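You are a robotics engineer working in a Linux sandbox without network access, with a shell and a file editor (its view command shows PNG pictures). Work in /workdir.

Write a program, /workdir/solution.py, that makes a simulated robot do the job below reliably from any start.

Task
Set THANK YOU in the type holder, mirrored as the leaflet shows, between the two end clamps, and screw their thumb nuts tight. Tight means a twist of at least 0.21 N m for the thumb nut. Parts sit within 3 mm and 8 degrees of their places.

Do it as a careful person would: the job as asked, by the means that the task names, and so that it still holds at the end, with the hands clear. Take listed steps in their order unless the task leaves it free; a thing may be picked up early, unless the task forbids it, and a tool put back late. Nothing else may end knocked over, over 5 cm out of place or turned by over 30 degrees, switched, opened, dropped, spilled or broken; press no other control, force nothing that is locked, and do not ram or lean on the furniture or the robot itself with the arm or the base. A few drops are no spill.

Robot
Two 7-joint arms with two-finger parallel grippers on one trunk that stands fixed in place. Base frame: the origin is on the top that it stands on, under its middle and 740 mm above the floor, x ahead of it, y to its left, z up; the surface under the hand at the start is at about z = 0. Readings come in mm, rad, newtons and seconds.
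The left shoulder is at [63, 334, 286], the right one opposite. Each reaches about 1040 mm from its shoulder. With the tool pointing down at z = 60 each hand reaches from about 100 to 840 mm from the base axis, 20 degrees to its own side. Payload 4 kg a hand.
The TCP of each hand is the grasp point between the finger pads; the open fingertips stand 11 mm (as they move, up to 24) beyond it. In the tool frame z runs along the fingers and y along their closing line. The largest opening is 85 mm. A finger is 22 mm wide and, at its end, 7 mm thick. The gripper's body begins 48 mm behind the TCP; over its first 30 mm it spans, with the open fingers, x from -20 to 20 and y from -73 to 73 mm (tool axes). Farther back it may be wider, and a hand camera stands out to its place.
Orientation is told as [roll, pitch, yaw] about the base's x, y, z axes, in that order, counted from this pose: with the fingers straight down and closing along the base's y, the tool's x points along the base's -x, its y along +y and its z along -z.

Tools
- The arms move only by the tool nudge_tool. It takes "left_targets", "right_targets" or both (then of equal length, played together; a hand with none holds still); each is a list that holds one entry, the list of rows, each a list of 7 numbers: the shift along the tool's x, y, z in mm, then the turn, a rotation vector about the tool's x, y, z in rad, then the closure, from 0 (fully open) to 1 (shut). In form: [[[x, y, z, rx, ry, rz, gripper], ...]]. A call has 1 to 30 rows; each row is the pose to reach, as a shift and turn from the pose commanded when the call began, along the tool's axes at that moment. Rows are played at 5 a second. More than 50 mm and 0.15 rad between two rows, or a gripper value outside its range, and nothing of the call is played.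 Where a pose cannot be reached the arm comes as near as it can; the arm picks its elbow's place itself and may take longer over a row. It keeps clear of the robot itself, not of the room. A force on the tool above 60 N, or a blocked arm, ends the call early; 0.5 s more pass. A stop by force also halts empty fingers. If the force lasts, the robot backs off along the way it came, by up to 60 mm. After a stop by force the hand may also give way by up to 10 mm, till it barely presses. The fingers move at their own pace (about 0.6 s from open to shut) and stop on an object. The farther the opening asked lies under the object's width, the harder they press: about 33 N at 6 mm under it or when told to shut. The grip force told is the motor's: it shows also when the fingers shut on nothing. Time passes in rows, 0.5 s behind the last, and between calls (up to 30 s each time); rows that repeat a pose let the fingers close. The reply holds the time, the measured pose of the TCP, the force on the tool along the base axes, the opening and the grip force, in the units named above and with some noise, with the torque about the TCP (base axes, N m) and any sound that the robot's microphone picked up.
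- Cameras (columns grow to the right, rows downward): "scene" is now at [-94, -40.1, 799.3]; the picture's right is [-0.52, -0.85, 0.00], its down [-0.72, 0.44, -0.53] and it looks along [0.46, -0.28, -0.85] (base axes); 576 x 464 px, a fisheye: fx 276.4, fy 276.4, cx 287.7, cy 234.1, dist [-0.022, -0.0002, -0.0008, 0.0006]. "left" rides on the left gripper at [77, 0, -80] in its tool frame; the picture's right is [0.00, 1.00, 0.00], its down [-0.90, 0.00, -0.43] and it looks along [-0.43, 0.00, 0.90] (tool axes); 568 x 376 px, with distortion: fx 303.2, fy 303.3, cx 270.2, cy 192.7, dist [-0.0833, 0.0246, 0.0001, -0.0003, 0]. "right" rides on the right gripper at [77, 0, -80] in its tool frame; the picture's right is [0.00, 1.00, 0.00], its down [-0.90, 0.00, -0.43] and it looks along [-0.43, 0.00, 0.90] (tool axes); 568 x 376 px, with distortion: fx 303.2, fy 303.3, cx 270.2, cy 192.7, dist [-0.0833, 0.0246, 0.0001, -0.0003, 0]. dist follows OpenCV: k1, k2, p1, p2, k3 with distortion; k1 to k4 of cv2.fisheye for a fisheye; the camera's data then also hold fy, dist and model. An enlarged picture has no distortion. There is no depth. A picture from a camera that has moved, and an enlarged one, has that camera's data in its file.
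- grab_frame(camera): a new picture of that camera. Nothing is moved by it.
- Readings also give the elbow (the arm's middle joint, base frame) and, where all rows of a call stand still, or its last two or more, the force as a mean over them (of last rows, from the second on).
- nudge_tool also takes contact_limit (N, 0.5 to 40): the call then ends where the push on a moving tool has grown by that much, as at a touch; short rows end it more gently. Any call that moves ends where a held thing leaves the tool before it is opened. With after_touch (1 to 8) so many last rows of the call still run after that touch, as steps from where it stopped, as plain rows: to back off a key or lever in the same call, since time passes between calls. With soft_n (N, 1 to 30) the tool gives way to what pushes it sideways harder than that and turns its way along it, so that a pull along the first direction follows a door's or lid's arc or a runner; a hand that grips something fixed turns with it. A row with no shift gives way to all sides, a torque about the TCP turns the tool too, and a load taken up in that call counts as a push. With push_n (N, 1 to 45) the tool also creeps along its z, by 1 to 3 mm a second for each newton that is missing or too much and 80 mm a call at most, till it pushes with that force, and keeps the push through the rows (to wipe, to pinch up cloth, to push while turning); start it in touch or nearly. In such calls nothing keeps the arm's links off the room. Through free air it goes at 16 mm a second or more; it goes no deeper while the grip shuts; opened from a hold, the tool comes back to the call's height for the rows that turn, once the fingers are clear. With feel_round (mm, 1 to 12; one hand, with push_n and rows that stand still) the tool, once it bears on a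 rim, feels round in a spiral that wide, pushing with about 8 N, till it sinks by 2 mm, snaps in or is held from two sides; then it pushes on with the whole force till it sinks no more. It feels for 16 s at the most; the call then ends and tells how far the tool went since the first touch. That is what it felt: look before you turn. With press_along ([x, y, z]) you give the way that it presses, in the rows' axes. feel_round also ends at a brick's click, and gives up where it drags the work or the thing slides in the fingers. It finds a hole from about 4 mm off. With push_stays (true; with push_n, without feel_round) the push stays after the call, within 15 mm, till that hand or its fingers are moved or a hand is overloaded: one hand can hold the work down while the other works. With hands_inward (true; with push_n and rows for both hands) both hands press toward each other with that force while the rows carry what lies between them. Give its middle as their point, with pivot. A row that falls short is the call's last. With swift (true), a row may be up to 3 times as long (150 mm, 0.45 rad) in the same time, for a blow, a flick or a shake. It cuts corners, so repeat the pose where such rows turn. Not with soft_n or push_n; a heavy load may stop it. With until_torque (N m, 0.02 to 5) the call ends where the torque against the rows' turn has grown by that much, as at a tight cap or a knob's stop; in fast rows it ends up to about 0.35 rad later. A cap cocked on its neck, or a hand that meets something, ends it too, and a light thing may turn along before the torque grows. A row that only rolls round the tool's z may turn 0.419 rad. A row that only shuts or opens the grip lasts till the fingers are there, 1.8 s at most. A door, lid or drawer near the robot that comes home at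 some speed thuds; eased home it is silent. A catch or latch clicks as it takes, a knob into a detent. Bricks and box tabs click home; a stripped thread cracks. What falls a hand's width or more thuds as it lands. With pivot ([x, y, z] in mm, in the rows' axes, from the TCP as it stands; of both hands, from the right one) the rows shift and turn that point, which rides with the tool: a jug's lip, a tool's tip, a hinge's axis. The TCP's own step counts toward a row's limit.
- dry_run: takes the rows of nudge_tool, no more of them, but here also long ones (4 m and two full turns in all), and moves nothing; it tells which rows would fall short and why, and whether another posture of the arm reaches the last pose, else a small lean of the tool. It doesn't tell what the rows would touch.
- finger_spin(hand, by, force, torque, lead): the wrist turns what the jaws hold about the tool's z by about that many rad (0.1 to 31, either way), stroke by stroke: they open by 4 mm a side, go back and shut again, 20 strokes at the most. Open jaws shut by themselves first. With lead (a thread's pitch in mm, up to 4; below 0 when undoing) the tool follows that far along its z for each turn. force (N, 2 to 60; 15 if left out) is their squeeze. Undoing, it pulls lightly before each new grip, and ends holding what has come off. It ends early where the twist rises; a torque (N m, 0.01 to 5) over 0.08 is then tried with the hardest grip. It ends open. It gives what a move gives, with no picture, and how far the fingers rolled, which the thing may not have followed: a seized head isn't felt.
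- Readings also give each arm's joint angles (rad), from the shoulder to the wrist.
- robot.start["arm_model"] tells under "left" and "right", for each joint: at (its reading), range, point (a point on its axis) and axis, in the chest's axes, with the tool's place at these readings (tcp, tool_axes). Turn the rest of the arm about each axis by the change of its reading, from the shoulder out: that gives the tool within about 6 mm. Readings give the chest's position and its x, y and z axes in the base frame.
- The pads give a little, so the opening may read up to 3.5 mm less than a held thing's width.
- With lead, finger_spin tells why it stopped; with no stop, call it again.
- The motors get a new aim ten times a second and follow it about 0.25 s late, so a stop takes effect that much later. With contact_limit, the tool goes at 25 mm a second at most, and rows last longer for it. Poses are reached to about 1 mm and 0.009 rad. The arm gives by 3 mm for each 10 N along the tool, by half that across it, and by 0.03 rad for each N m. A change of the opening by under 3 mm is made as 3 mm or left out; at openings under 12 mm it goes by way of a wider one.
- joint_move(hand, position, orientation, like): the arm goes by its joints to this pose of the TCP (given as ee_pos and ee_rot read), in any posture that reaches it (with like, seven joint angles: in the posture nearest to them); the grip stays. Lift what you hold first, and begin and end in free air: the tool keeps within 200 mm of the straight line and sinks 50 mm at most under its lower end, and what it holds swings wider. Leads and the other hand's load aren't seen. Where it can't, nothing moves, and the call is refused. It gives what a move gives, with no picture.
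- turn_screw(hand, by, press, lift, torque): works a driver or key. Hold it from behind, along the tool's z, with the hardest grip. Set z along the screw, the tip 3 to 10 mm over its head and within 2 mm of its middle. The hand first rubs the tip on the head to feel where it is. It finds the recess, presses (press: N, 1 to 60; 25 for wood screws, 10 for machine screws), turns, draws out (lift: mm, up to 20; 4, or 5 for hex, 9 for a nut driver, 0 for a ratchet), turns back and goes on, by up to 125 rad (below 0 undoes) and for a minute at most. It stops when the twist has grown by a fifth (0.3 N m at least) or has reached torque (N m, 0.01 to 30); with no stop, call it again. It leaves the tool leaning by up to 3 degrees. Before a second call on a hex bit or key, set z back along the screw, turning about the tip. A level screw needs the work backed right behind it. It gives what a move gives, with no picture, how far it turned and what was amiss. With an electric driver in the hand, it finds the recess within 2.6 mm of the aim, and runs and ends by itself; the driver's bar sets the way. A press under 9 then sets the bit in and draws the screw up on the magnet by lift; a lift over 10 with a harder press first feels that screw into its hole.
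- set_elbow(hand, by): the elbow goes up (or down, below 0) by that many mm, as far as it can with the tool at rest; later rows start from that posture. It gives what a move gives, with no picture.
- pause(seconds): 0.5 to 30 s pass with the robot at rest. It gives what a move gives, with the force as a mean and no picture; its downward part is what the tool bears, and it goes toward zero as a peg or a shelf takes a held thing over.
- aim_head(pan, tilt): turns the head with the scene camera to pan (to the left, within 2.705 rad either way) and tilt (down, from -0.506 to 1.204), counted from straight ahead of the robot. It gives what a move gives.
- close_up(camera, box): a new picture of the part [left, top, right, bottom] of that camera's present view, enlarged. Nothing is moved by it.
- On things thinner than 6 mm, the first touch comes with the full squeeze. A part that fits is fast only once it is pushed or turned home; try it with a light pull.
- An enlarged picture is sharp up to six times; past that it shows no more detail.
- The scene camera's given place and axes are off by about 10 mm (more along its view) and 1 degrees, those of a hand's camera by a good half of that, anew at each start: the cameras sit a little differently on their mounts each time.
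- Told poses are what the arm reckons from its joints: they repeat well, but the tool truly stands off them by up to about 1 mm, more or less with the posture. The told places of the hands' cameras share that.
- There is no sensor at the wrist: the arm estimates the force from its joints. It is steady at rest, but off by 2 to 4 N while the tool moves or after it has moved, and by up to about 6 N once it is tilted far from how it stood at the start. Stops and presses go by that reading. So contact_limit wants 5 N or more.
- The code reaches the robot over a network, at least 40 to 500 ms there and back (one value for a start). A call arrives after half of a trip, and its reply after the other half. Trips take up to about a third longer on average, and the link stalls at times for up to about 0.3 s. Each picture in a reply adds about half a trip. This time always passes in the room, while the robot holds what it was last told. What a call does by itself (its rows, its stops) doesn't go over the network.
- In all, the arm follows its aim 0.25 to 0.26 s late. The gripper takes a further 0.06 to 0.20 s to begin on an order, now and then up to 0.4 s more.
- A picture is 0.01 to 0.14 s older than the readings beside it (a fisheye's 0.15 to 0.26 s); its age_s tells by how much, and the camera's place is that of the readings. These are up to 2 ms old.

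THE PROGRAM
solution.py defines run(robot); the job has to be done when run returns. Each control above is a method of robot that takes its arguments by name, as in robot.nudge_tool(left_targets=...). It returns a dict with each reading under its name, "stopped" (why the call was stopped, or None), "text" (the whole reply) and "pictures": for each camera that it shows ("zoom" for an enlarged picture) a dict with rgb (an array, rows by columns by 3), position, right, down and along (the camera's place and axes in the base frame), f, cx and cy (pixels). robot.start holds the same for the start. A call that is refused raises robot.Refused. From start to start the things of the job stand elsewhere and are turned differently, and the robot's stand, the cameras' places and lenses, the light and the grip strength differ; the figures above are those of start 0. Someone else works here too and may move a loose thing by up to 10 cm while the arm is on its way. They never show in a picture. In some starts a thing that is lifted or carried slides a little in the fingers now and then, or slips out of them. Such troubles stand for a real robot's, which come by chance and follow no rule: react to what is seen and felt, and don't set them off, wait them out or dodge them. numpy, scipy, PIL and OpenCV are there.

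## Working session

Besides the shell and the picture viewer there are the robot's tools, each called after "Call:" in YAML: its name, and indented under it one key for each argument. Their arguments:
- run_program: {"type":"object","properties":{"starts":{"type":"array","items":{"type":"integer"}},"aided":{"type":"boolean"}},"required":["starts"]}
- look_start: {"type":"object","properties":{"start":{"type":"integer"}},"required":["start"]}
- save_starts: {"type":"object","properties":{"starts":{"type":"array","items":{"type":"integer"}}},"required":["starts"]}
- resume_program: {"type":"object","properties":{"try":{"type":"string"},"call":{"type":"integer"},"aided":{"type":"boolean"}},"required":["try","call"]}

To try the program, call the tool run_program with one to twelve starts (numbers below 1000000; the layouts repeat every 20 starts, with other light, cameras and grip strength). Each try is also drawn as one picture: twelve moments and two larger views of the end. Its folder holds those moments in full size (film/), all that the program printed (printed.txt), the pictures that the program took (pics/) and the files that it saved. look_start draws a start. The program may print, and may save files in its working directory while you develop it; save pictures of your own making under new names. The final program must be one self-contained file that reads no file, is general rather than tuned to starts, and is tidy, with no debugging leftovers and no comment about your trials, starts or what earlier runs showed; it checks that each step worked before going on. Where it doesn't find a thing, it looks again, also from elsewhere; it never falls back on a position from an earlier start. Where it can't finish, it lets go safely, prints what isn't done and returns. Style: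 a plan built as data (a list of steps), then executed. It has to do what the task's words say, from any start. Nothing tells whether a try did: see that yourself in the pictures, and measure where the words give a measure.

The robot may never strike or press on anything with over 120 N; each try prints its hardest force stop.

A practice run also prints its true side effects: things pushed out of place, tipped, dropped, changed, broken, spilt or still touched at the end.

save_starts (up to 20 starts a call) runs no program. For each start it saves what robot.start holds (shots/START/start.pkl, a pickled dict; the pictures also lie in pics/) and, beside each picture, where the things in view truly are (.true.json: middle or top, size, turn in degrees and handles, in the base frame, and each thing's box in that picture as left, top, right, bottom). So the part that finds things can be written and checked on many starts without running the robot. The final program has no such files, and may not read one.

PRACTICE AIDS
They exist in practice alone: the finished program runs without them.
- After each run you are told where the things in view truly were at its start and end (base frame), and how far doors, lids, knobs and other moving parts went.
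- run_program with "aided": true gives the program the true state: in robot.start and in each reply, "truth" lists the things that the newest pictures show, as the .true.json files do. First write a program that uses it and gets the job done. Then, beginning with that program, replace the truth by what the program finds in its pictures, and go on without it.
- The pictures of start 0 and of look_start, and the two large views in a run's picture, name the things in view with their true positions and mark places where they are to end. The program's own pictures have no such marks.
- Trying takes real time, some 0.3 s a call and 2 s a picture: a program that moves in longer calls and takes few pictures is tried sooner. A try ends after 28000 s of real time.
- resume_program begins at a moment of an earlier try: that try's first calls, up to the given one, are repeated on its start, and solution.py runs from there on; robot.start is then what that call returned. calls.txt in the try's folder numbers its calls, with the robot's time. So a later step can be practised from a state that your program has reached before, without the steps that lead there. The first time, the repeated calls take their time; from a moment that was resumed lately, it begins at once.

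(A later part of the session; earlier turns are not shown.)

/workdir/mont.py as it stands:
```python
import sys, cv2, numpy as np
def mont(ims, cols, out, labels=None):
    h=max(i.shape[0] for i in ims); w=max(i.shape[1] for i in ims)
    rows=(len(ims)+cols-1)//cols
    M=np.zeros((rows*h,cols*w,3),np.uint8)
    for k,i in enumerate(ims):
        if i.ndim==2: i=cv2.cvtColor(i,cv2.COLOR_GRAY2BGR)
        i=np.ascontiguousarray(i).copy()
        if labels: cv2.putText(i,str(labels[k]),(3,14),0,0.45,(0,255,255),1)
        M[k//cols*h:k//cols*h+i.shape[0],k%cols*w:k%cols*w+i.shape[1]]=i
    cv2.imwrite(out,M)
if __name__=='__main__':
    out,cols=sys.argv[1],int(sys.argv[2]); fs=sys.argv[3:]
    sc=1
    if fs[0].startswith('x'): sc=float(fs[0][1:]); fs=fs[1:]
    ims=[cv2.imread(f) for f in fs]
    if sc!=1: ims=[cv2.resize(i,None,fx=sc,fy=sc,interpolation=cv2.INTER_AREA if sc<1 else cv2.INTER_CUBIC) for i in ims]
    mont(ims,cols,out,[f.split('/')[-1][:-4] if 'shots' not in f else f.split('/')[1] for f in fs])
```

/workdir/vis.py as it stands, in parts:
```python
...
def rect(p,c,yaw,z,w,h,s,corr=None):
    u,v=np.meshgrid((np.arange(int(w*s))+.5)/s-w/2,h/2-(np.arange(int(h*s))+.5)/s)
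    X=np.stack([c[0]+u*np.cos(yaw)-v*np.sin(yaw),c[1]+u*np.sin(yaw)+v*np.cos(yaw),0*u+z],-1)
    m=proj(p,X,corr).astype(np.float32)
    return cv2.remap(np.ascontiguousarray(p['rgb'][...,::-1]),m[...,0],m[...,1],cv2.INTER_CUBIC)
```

View /workdir/tmp/a.png

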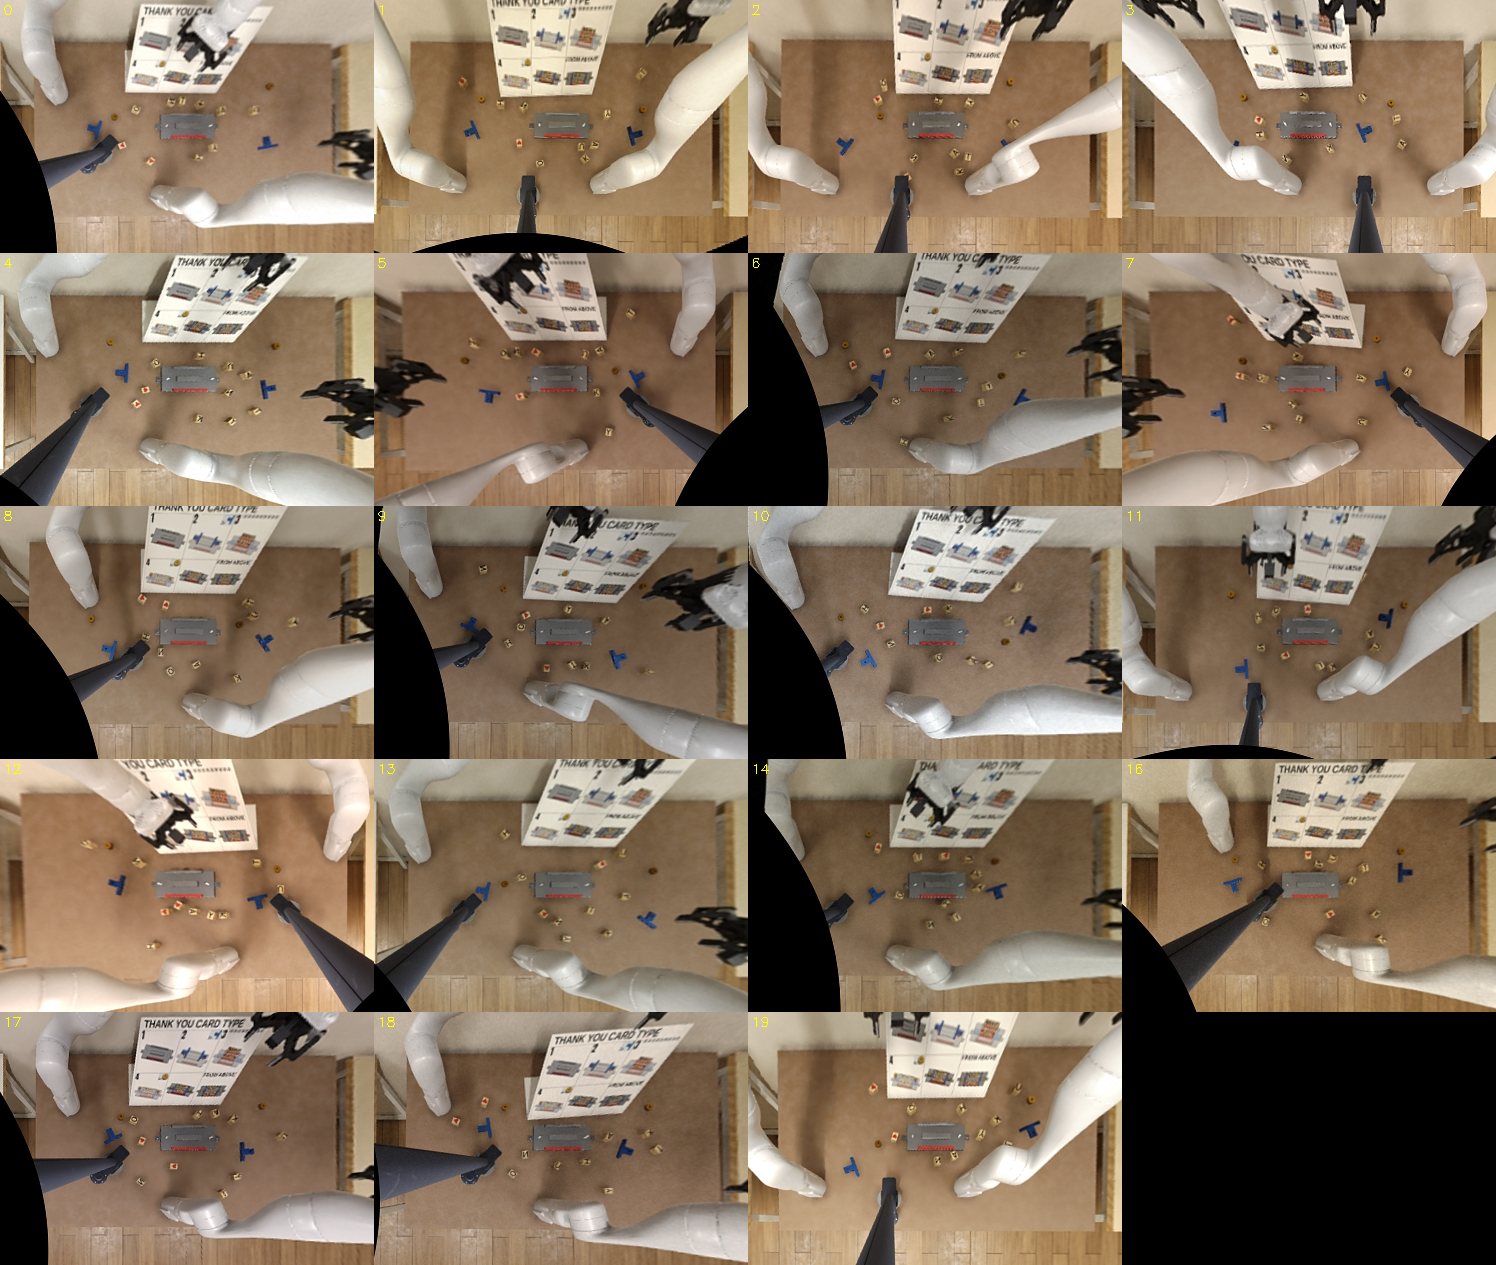

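```bash
cd /workdir && cat > tmp/post.py <<'E'
import sys,json; sys.path.insert(0,'/workdir')
from vis import *
ims=[];lab=[]
for s in (0,3,4,6,18,16,8,2):
    d=pickle.load(open(f'shots/{s}/start.pkl','rb')); p=d['pictures']['scene']
    im=rect(p,[0,0],-np.pi/2,105,300,300,1.2); cv2.line(im,(180,0),(180,360),(0,255,0)); cv2.line(im,(0,180),(360,180),(0,255,0))
    ims.append(im); lab.append(f"{s} {d['head pan, tilt']}")
L=pickle.load(open('runs/011_start1/log6.pkl','rb'))
ims+= [cv2.resize(l['pic']['rgb'][...,::-1],(360,238)) for l in L]; lab+=['a','b','c']
mont(ims,4,'tmp/a.png',lab)
E
python3 tmp/post.py; cat runs/011_start1/printed.txt | cut -c1-250
```

```text
go left [350 400 345] [0.  0.  1.2] -> [350.4, 399.2, 344.9] [0.0, -0.003, 1.199] F [-0.2, 1.2, -3.3] w 85.1 None [] t 3.2 3.4
    [-0.255, -0.028, -0.019, 1.765, 0.002, 1.403, 2.178] []
go left [350 300 300] [0.  0.  2.4] -> [349.2, 300.3, 301.1] [0.004, 0.0, 2.398] F [0.1, 0.7, -2.6] w 85.1 None [] t 6.5 3.1
    [-0.115, -0.014, -0.206, 1.895, -0.005, 1.262, 0.654] []
go left [300 150 250] [ 0.  -0.7  3.3] -> [300.8, 150.2, 249.4] [0.0, -0.702, -2.978] F [0.7, -0.9, -3.1] w 85.1 None [] t 8.9 3.3
    [0.176, 0.504, -0.215, 1.651, -0.248, 1.607, -0.494] []
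go left [300 100 400] [ 0.  -1.2  3.3] -> [300.0, 100.6, 400.3] [-0.005, -1.195, -2.977] F [1.1, -3.0, -0.3] w 85.1 None [] t 11.6 2.4
    [-0.11, 0.859, -0.976, 1.222, -0.344, 2.049, -1.143] []
go left [350 400 345] [0.  0.  2.4] -> [306.7, 146.0, 391.1] [0.164, -1.016, 3.047] F [-0.5, -2.2, -1.5] w 85.1 None [] t 13.4 1.9
    [-0.258, 0.956, -1.381, 1.237, -0.038, 2.049, -1.208] ['left hand out of reach, approached as far as the arm can: row 2 (row 2: joint 6 at its end (1 is at the shoulder); short by 9.0 mm and 0.052 rad)']
go left [300 550 345] [0.  0.  3.1] -> [299.6, 548.6, 347.0] [-0.003, -0.001, 3.103] F [0.5, -1.2, -1.3] w 85.1 None [] t 17.1 3.8
    [-1.777, 0.702, -1.902, 1.672, 0.667, 1.705, -0.077] []
go right [ 350 -330  200] [0.  0.  1.6] -> [349.7, -330.3, 199.2] [0.0, 0.002, 1.602] F [1.1, -0.3, -1.0] w 85.1 None [] t 20.2 4.2
    [0.428, 0.101, 0.473, 2.152, -0.056, 0.901, -1.461] []
go right [ 150 -120  200] [ 0.  -0.3  2.6] -> [149.6, -119.6, 200.9] [0.002, -0.302, 2.601] F [1.9, 0.1, -1.7] w 85.1 None [] t 22.7 2.5
    [0.803, 0.002, 0.038, 2.3, -0.36, 0.953, -1.079] []
go right [200   0 150] [0.  0.  1.6] -> [201.1, -0.1, 150.3] [0.0, 0.003, 1.593] F [-2.0, -2.3, 0.9] w 85.1 None [] t 25.4 2.6
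    [1.408, 0.339, 0.312, 2.033, -0.143, 0.792, -2.56] []
go right [200   0  70] [0.  0.  1.6] -> [200.8, 0.2, 69.9] [0.0, 0.0, 1.604] F [-1.0, 0.7, 2.7] w 85.1 None [] t 26.5 1.1
    [1.347, 0.513, 0.246, 2.128, -0.237, 0.527, -2.463] []
go right [ 0  0 70] [0.  0.  1.6] -> [91.9, 0.0, 70.0] [-0.004, 0.0, 1.604] F [1.6, -0.2, 2.1] w 85.1 None [] t 27.7 1.5
    [1.682, 0.476, 0.274, 2.217, -0.265, 0.478, -2.737] ["right hand out of reach, approached as far as the arm can: row 3 (row 3: the arm would meet the robot's body; short by 13.0 mm and 0.0 rad)"]
go right [200   0 150] [0.  0.  1.6] -> [201.1, -0.6, 150.0] [0.003, -0.009, 1.597] F [1.9, 0.1, -0.8] w 85.1 None [] t 29.1 2.0
    [1.44, 0.337, 0.36, 2.046, -0.176, 0.78, -2.517] []
go right [200   0 150] [0.  0.  3.1] -> [199.5, 0.2, 150.0] [0.007, 0.004, 3.103] F [0.4, -0.8, 0.0] w 85.1 None [] t 32.0 2.3
    [1.169, 0.337, -0.003, 2.025, 0.01, 0.784, -1.218] []
go right [200   0  70] [0.  0.  3.1] -> [199.7, 0.5, 69.8] [-0.002, 0.0, 3.1] F [0.9, 0.4, 1.0] w 85.1 None [] t 33.1 1.3
    [1.161, 0.508, -0.007, 2.122, 0.005, 0.51, -1.213] []
go right [ 0  0 70] [0.  0.  3.1] -> [59.0, 0.1, 70.1] [-0.004, 0.004, 3.1] F [0.6, -0.6, 1.9] w 85.1 None [] t 34.7 2.2
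    [1.597, 0.466, 0.031, 2.217, -0.024, 0.456, -1.588] ["right hand out of reach, approached as far as the arm can: row 4 (row 4: the arm would meet the robot's body; short by 19.0 mm and 0.0 rad)"]
go right [200   0 150] [0.  0.  3.1] -> [200.1, -0.2, 149.6] [0.0, -0.001, 3.103] F [-2.2, 0.7, -0.4] w 85.1 None [] t 36.4 1.3
    [1.196, 0.335, 0.04, 2.032, -0.021, 0.777, -1.18] []
go right [200   0 150] [0.  0.  4.7] -> [200.0, 0.6, 149.0] [-0.005, -0.002, -1.581] F [0.1, -0.5, 0.8] w 85.1 None [] t 39.5 2.3
    [0.887, 0.367, -0.358, 2.016, 0.173, 0.792, 0.215] []
go right [200   0  70] [0.  0.  4.7] -> [199.5, -0.6, 70.8] [-0.002, 0.0, -1.588] F [0.9, 1.2, 2.6] w 85.1 None [] t 40.7 1.8
    [0.956, 0.529, -0.281, 2.115, 0.276, 0.534, 0.115] []
go right [ 0  0 70] [0.  0.  4.7] -> [92.0, 0.1, 69.8] [0.004, 0.002, -1.587] F [1.9, -1.3, 0.7] w 85.1 None [] t 42.0 1.2
    [1.283, 0.49, -0.251, 2.201, 0.265, 0.476, -0.187] ["right hand out of reach, approached as far as the arm can: row 3 (row 3: the arm would meet the robot's body; short by 11.0 mm and 0.0 rad)"]
go right [200   0 150] [0.  0.  4.7] -> [200.0, 0.4, 149.8] [-0.002, -0.002, -1.585] F [0.8, 0.7, 0.7] w 85.1 None [] t 43.3 1.1
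    [0.918, 0.36, -0.318, 2.018, 0.152, 0.791, 0.232] []
```

View /workdir/tmp/a.png

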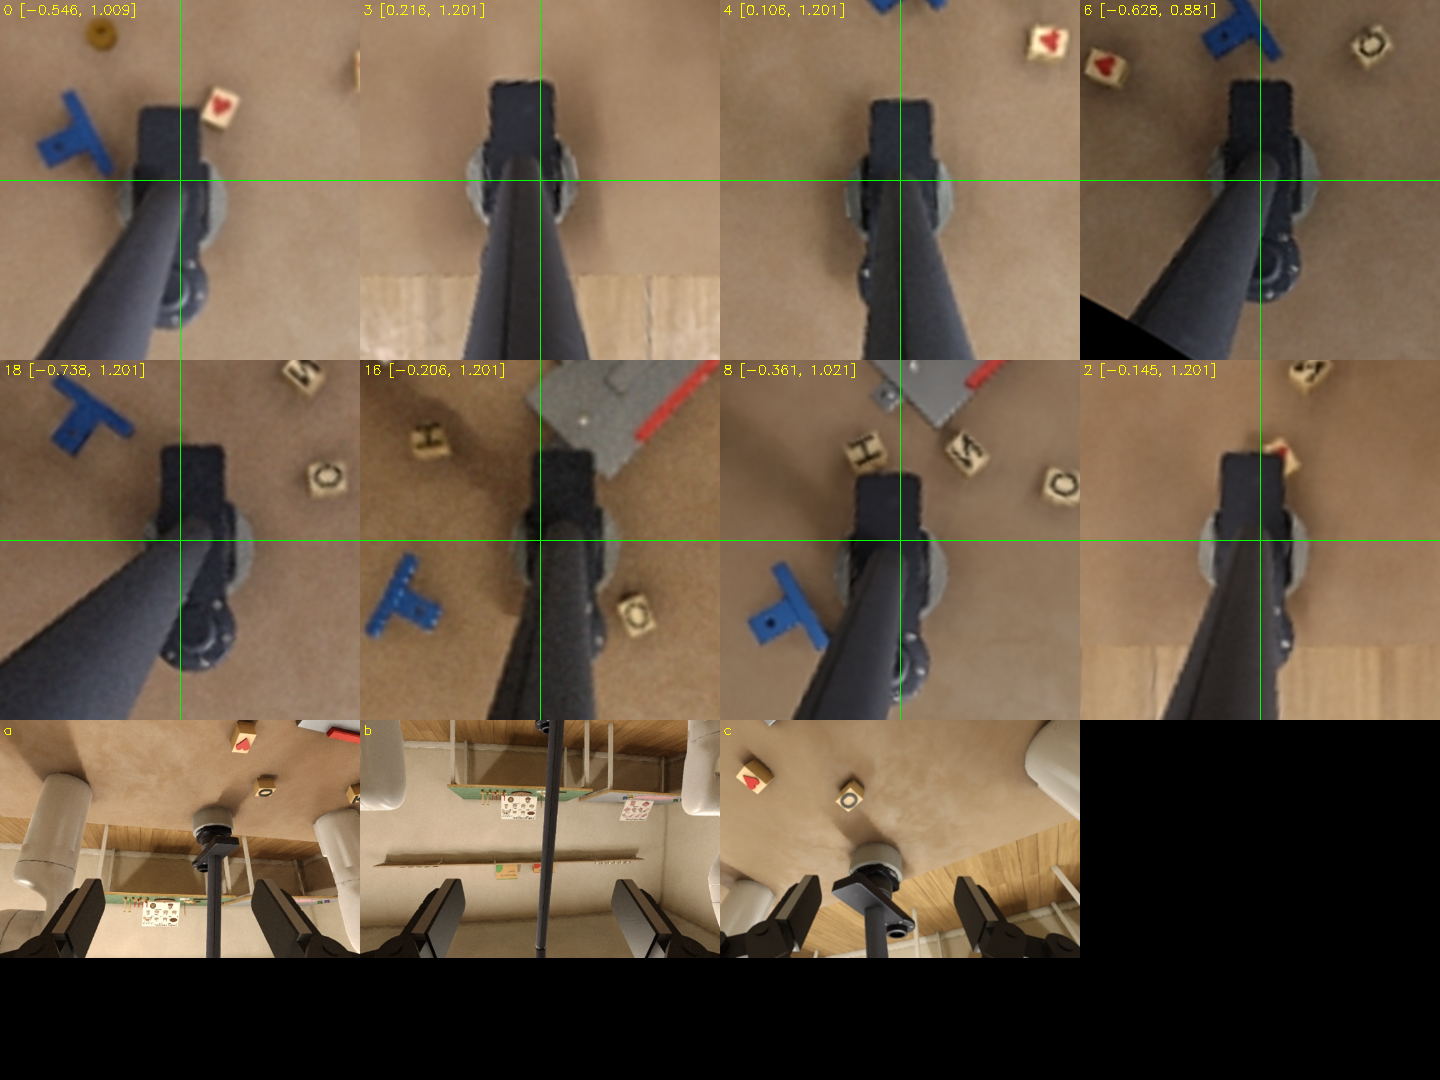

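```bash
cd /workdir
cat tmp/ba5.py | head -70; python3 - <<'E'
from vis import *
L=pickle.load(open('runs/009_start1/log4.pkl','rb'))
corr=np.array([1.2,2.75,-5.03,0.008,0.0081,-0.0107])
ims=[]
for l in L:
    if l['tag'][0]=='k': print(l['box'],l['pic']['position']); ims.append(rect(l['pic'],[170,-256],np.radians(129),28.6,44,44,14,corr))
L=pickle.load(open('runs/006_start1/log2.pkl','rb'))
for l in L:
    if l['tag'][0] in('k','heart','n','a'): t=l['tag']; ims.append(rect(l['pic'],t[1:3],np.radians(t[3]),28.6,44,44,14,corr))
mont([cv2.resize(i,(500,500)) for i in ims],3,'tmp/a.png')
E
```

```text
import sys; sys.path.insert(0,'/workdir')
from vis import *
from scipy.optimize import least_squares
L=pickle.load(open('runs/009_start1/log4.pkl','rb')); L2=pickle.load(open('runs/006_start1/log2.pkl','rb'))
c=np.array(eval(sys.argv[1]))
E=[l['pic'] for l in L if l['tag'][0]=='end']; S=[l['pic'] for l in L2 if l['tag'][0]=='stud']
def back(p,px,z):
    return least_squares(lambda x:proj(p,[x[0],x[1],z],c)-px,[324,-150.]).x
# stud tip triangulation
def tri(obs): 
    s=least_squares(lambda x:np.concatenate([proj(p,x,c)-px for p,px in obs]),[324,-150.,20]); return s.x.round(2),s.fun.round(1)
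print('studA',tri([(S[0],(270,203)),(S[1],(263.5,248))]))
mont([p['rgb'][...,::-1] for p in S[2:]],2,'tmp/a.png')
for z in (8,):
  for p,pts in [(E[0],[(231,167),(305.5,167)]),(E[1],[(187.5,224),(352.5,224)]),(E[2],[(230,162),(304,163)])]:
    P=[back(p,q,z) for q in pts]; print(np.round(P,2).tolist(),np.linalg.norm(P[0]-P[1]).round(2))
for p,base,pts in [(E[0],(231,167),[(229,224),(239.5,233.5),(297,233.5),(306,224)]),(E[1],(187.5,224),[(185,277),(196,286.5),(343,287),(354,277)]),(E[2],(230,162),[(228,219),(238.5,228.5),(295,229),(305,220)])]:
    b=back(p,base,8)
    print([least_squares(lambda x:proj(p,[x[0],b[1],x[1]],c)-q,[324,20.]).x.round(2).tolist() for q in pts])
[222, 0, 390, 55] [ 193.7 -232.3  157.6]
[214, 0, 343, 55] [ 218.6 -173.3  196.7]
```

View /workdir/tmp/a.png

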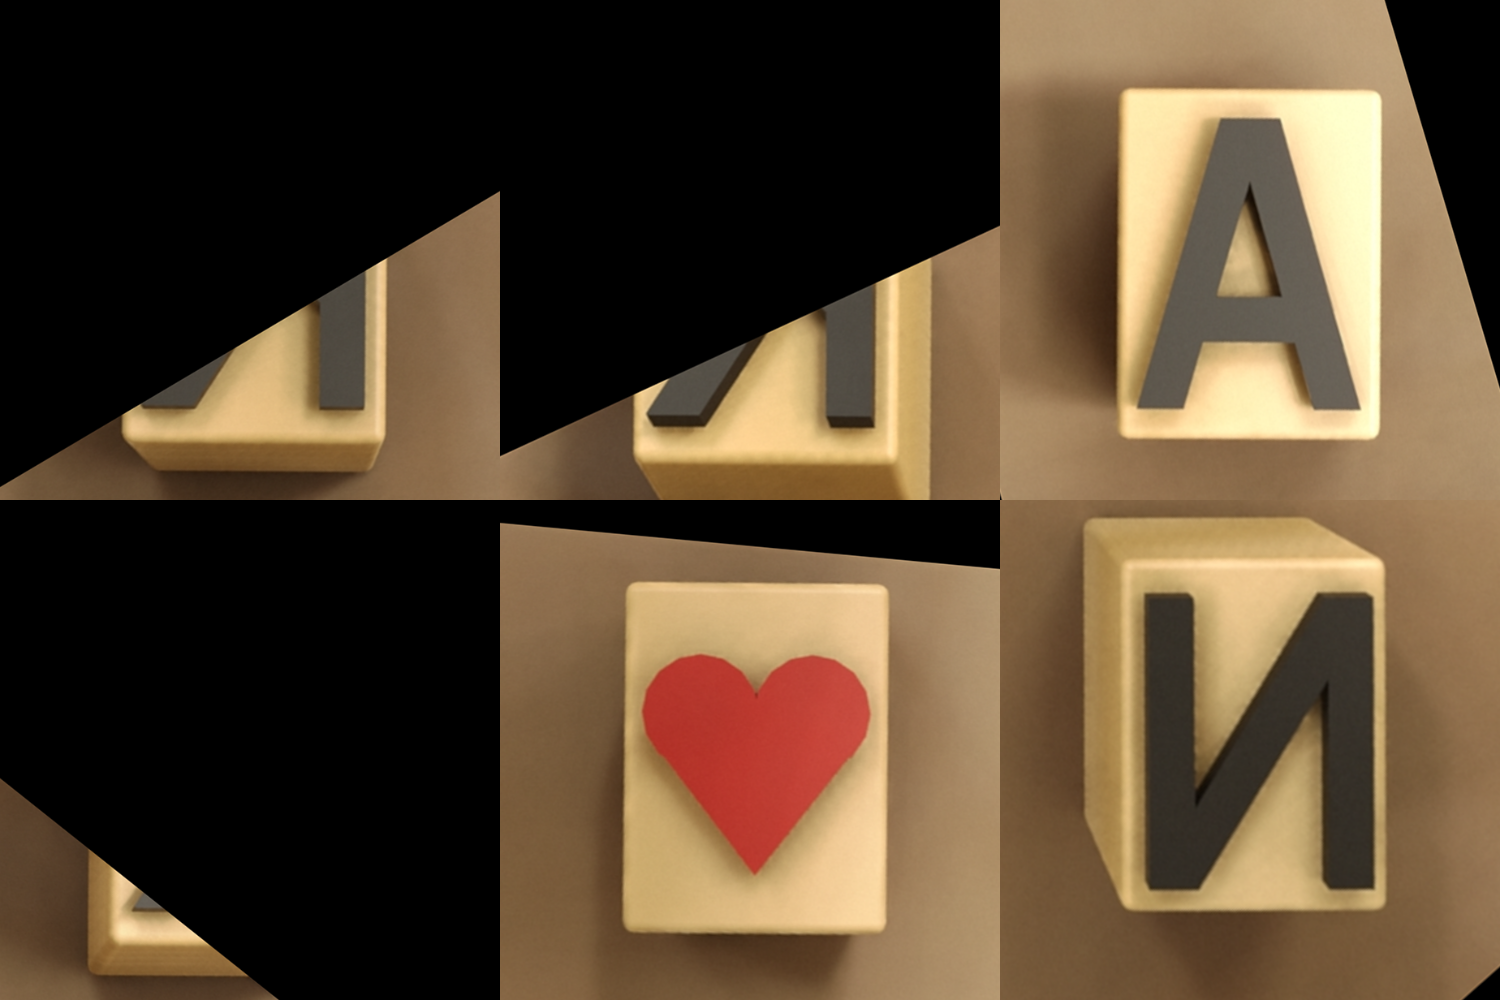

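```bash
cd /workdir && cat runs/004_start1/pics/022_zoom.json; python3 - <<'E'
from vis import *
import json
p=json.load(open('runs/004_start1/pics/022_zoom.json')); print(p.keys())
p['rgb']=cv2.imread('runs/004_start1/pics/022_zoom.png')[...,::-1]
p={k:(np.array(v) if isinstance(v,list) else v) for k,v in p.items()}
corr=np.array([1.2,2.75,-5.03,0.008,0.0081,-0.0107])
im=rect(p,[170,-256],np.radians(129),28.6,44,44,20,corr)
cv2.imwrite('tmp/a.png',im)
E
```

```text
{"position": [256.1, -174.6, 187.7], "right": [0.7226, 0.6913, 0.0049], "down": [0.6226, -0.6539, 0.43], "along": [0.3004, -0.3076, -0.9029], "f": 565.5, "cx": 540.7, "cy": 385.3, "age_s": 0.03}dict_keys(['position', 'right', 'down', 'along', 'f', 'cx', 'cy', 'age_s'])
```

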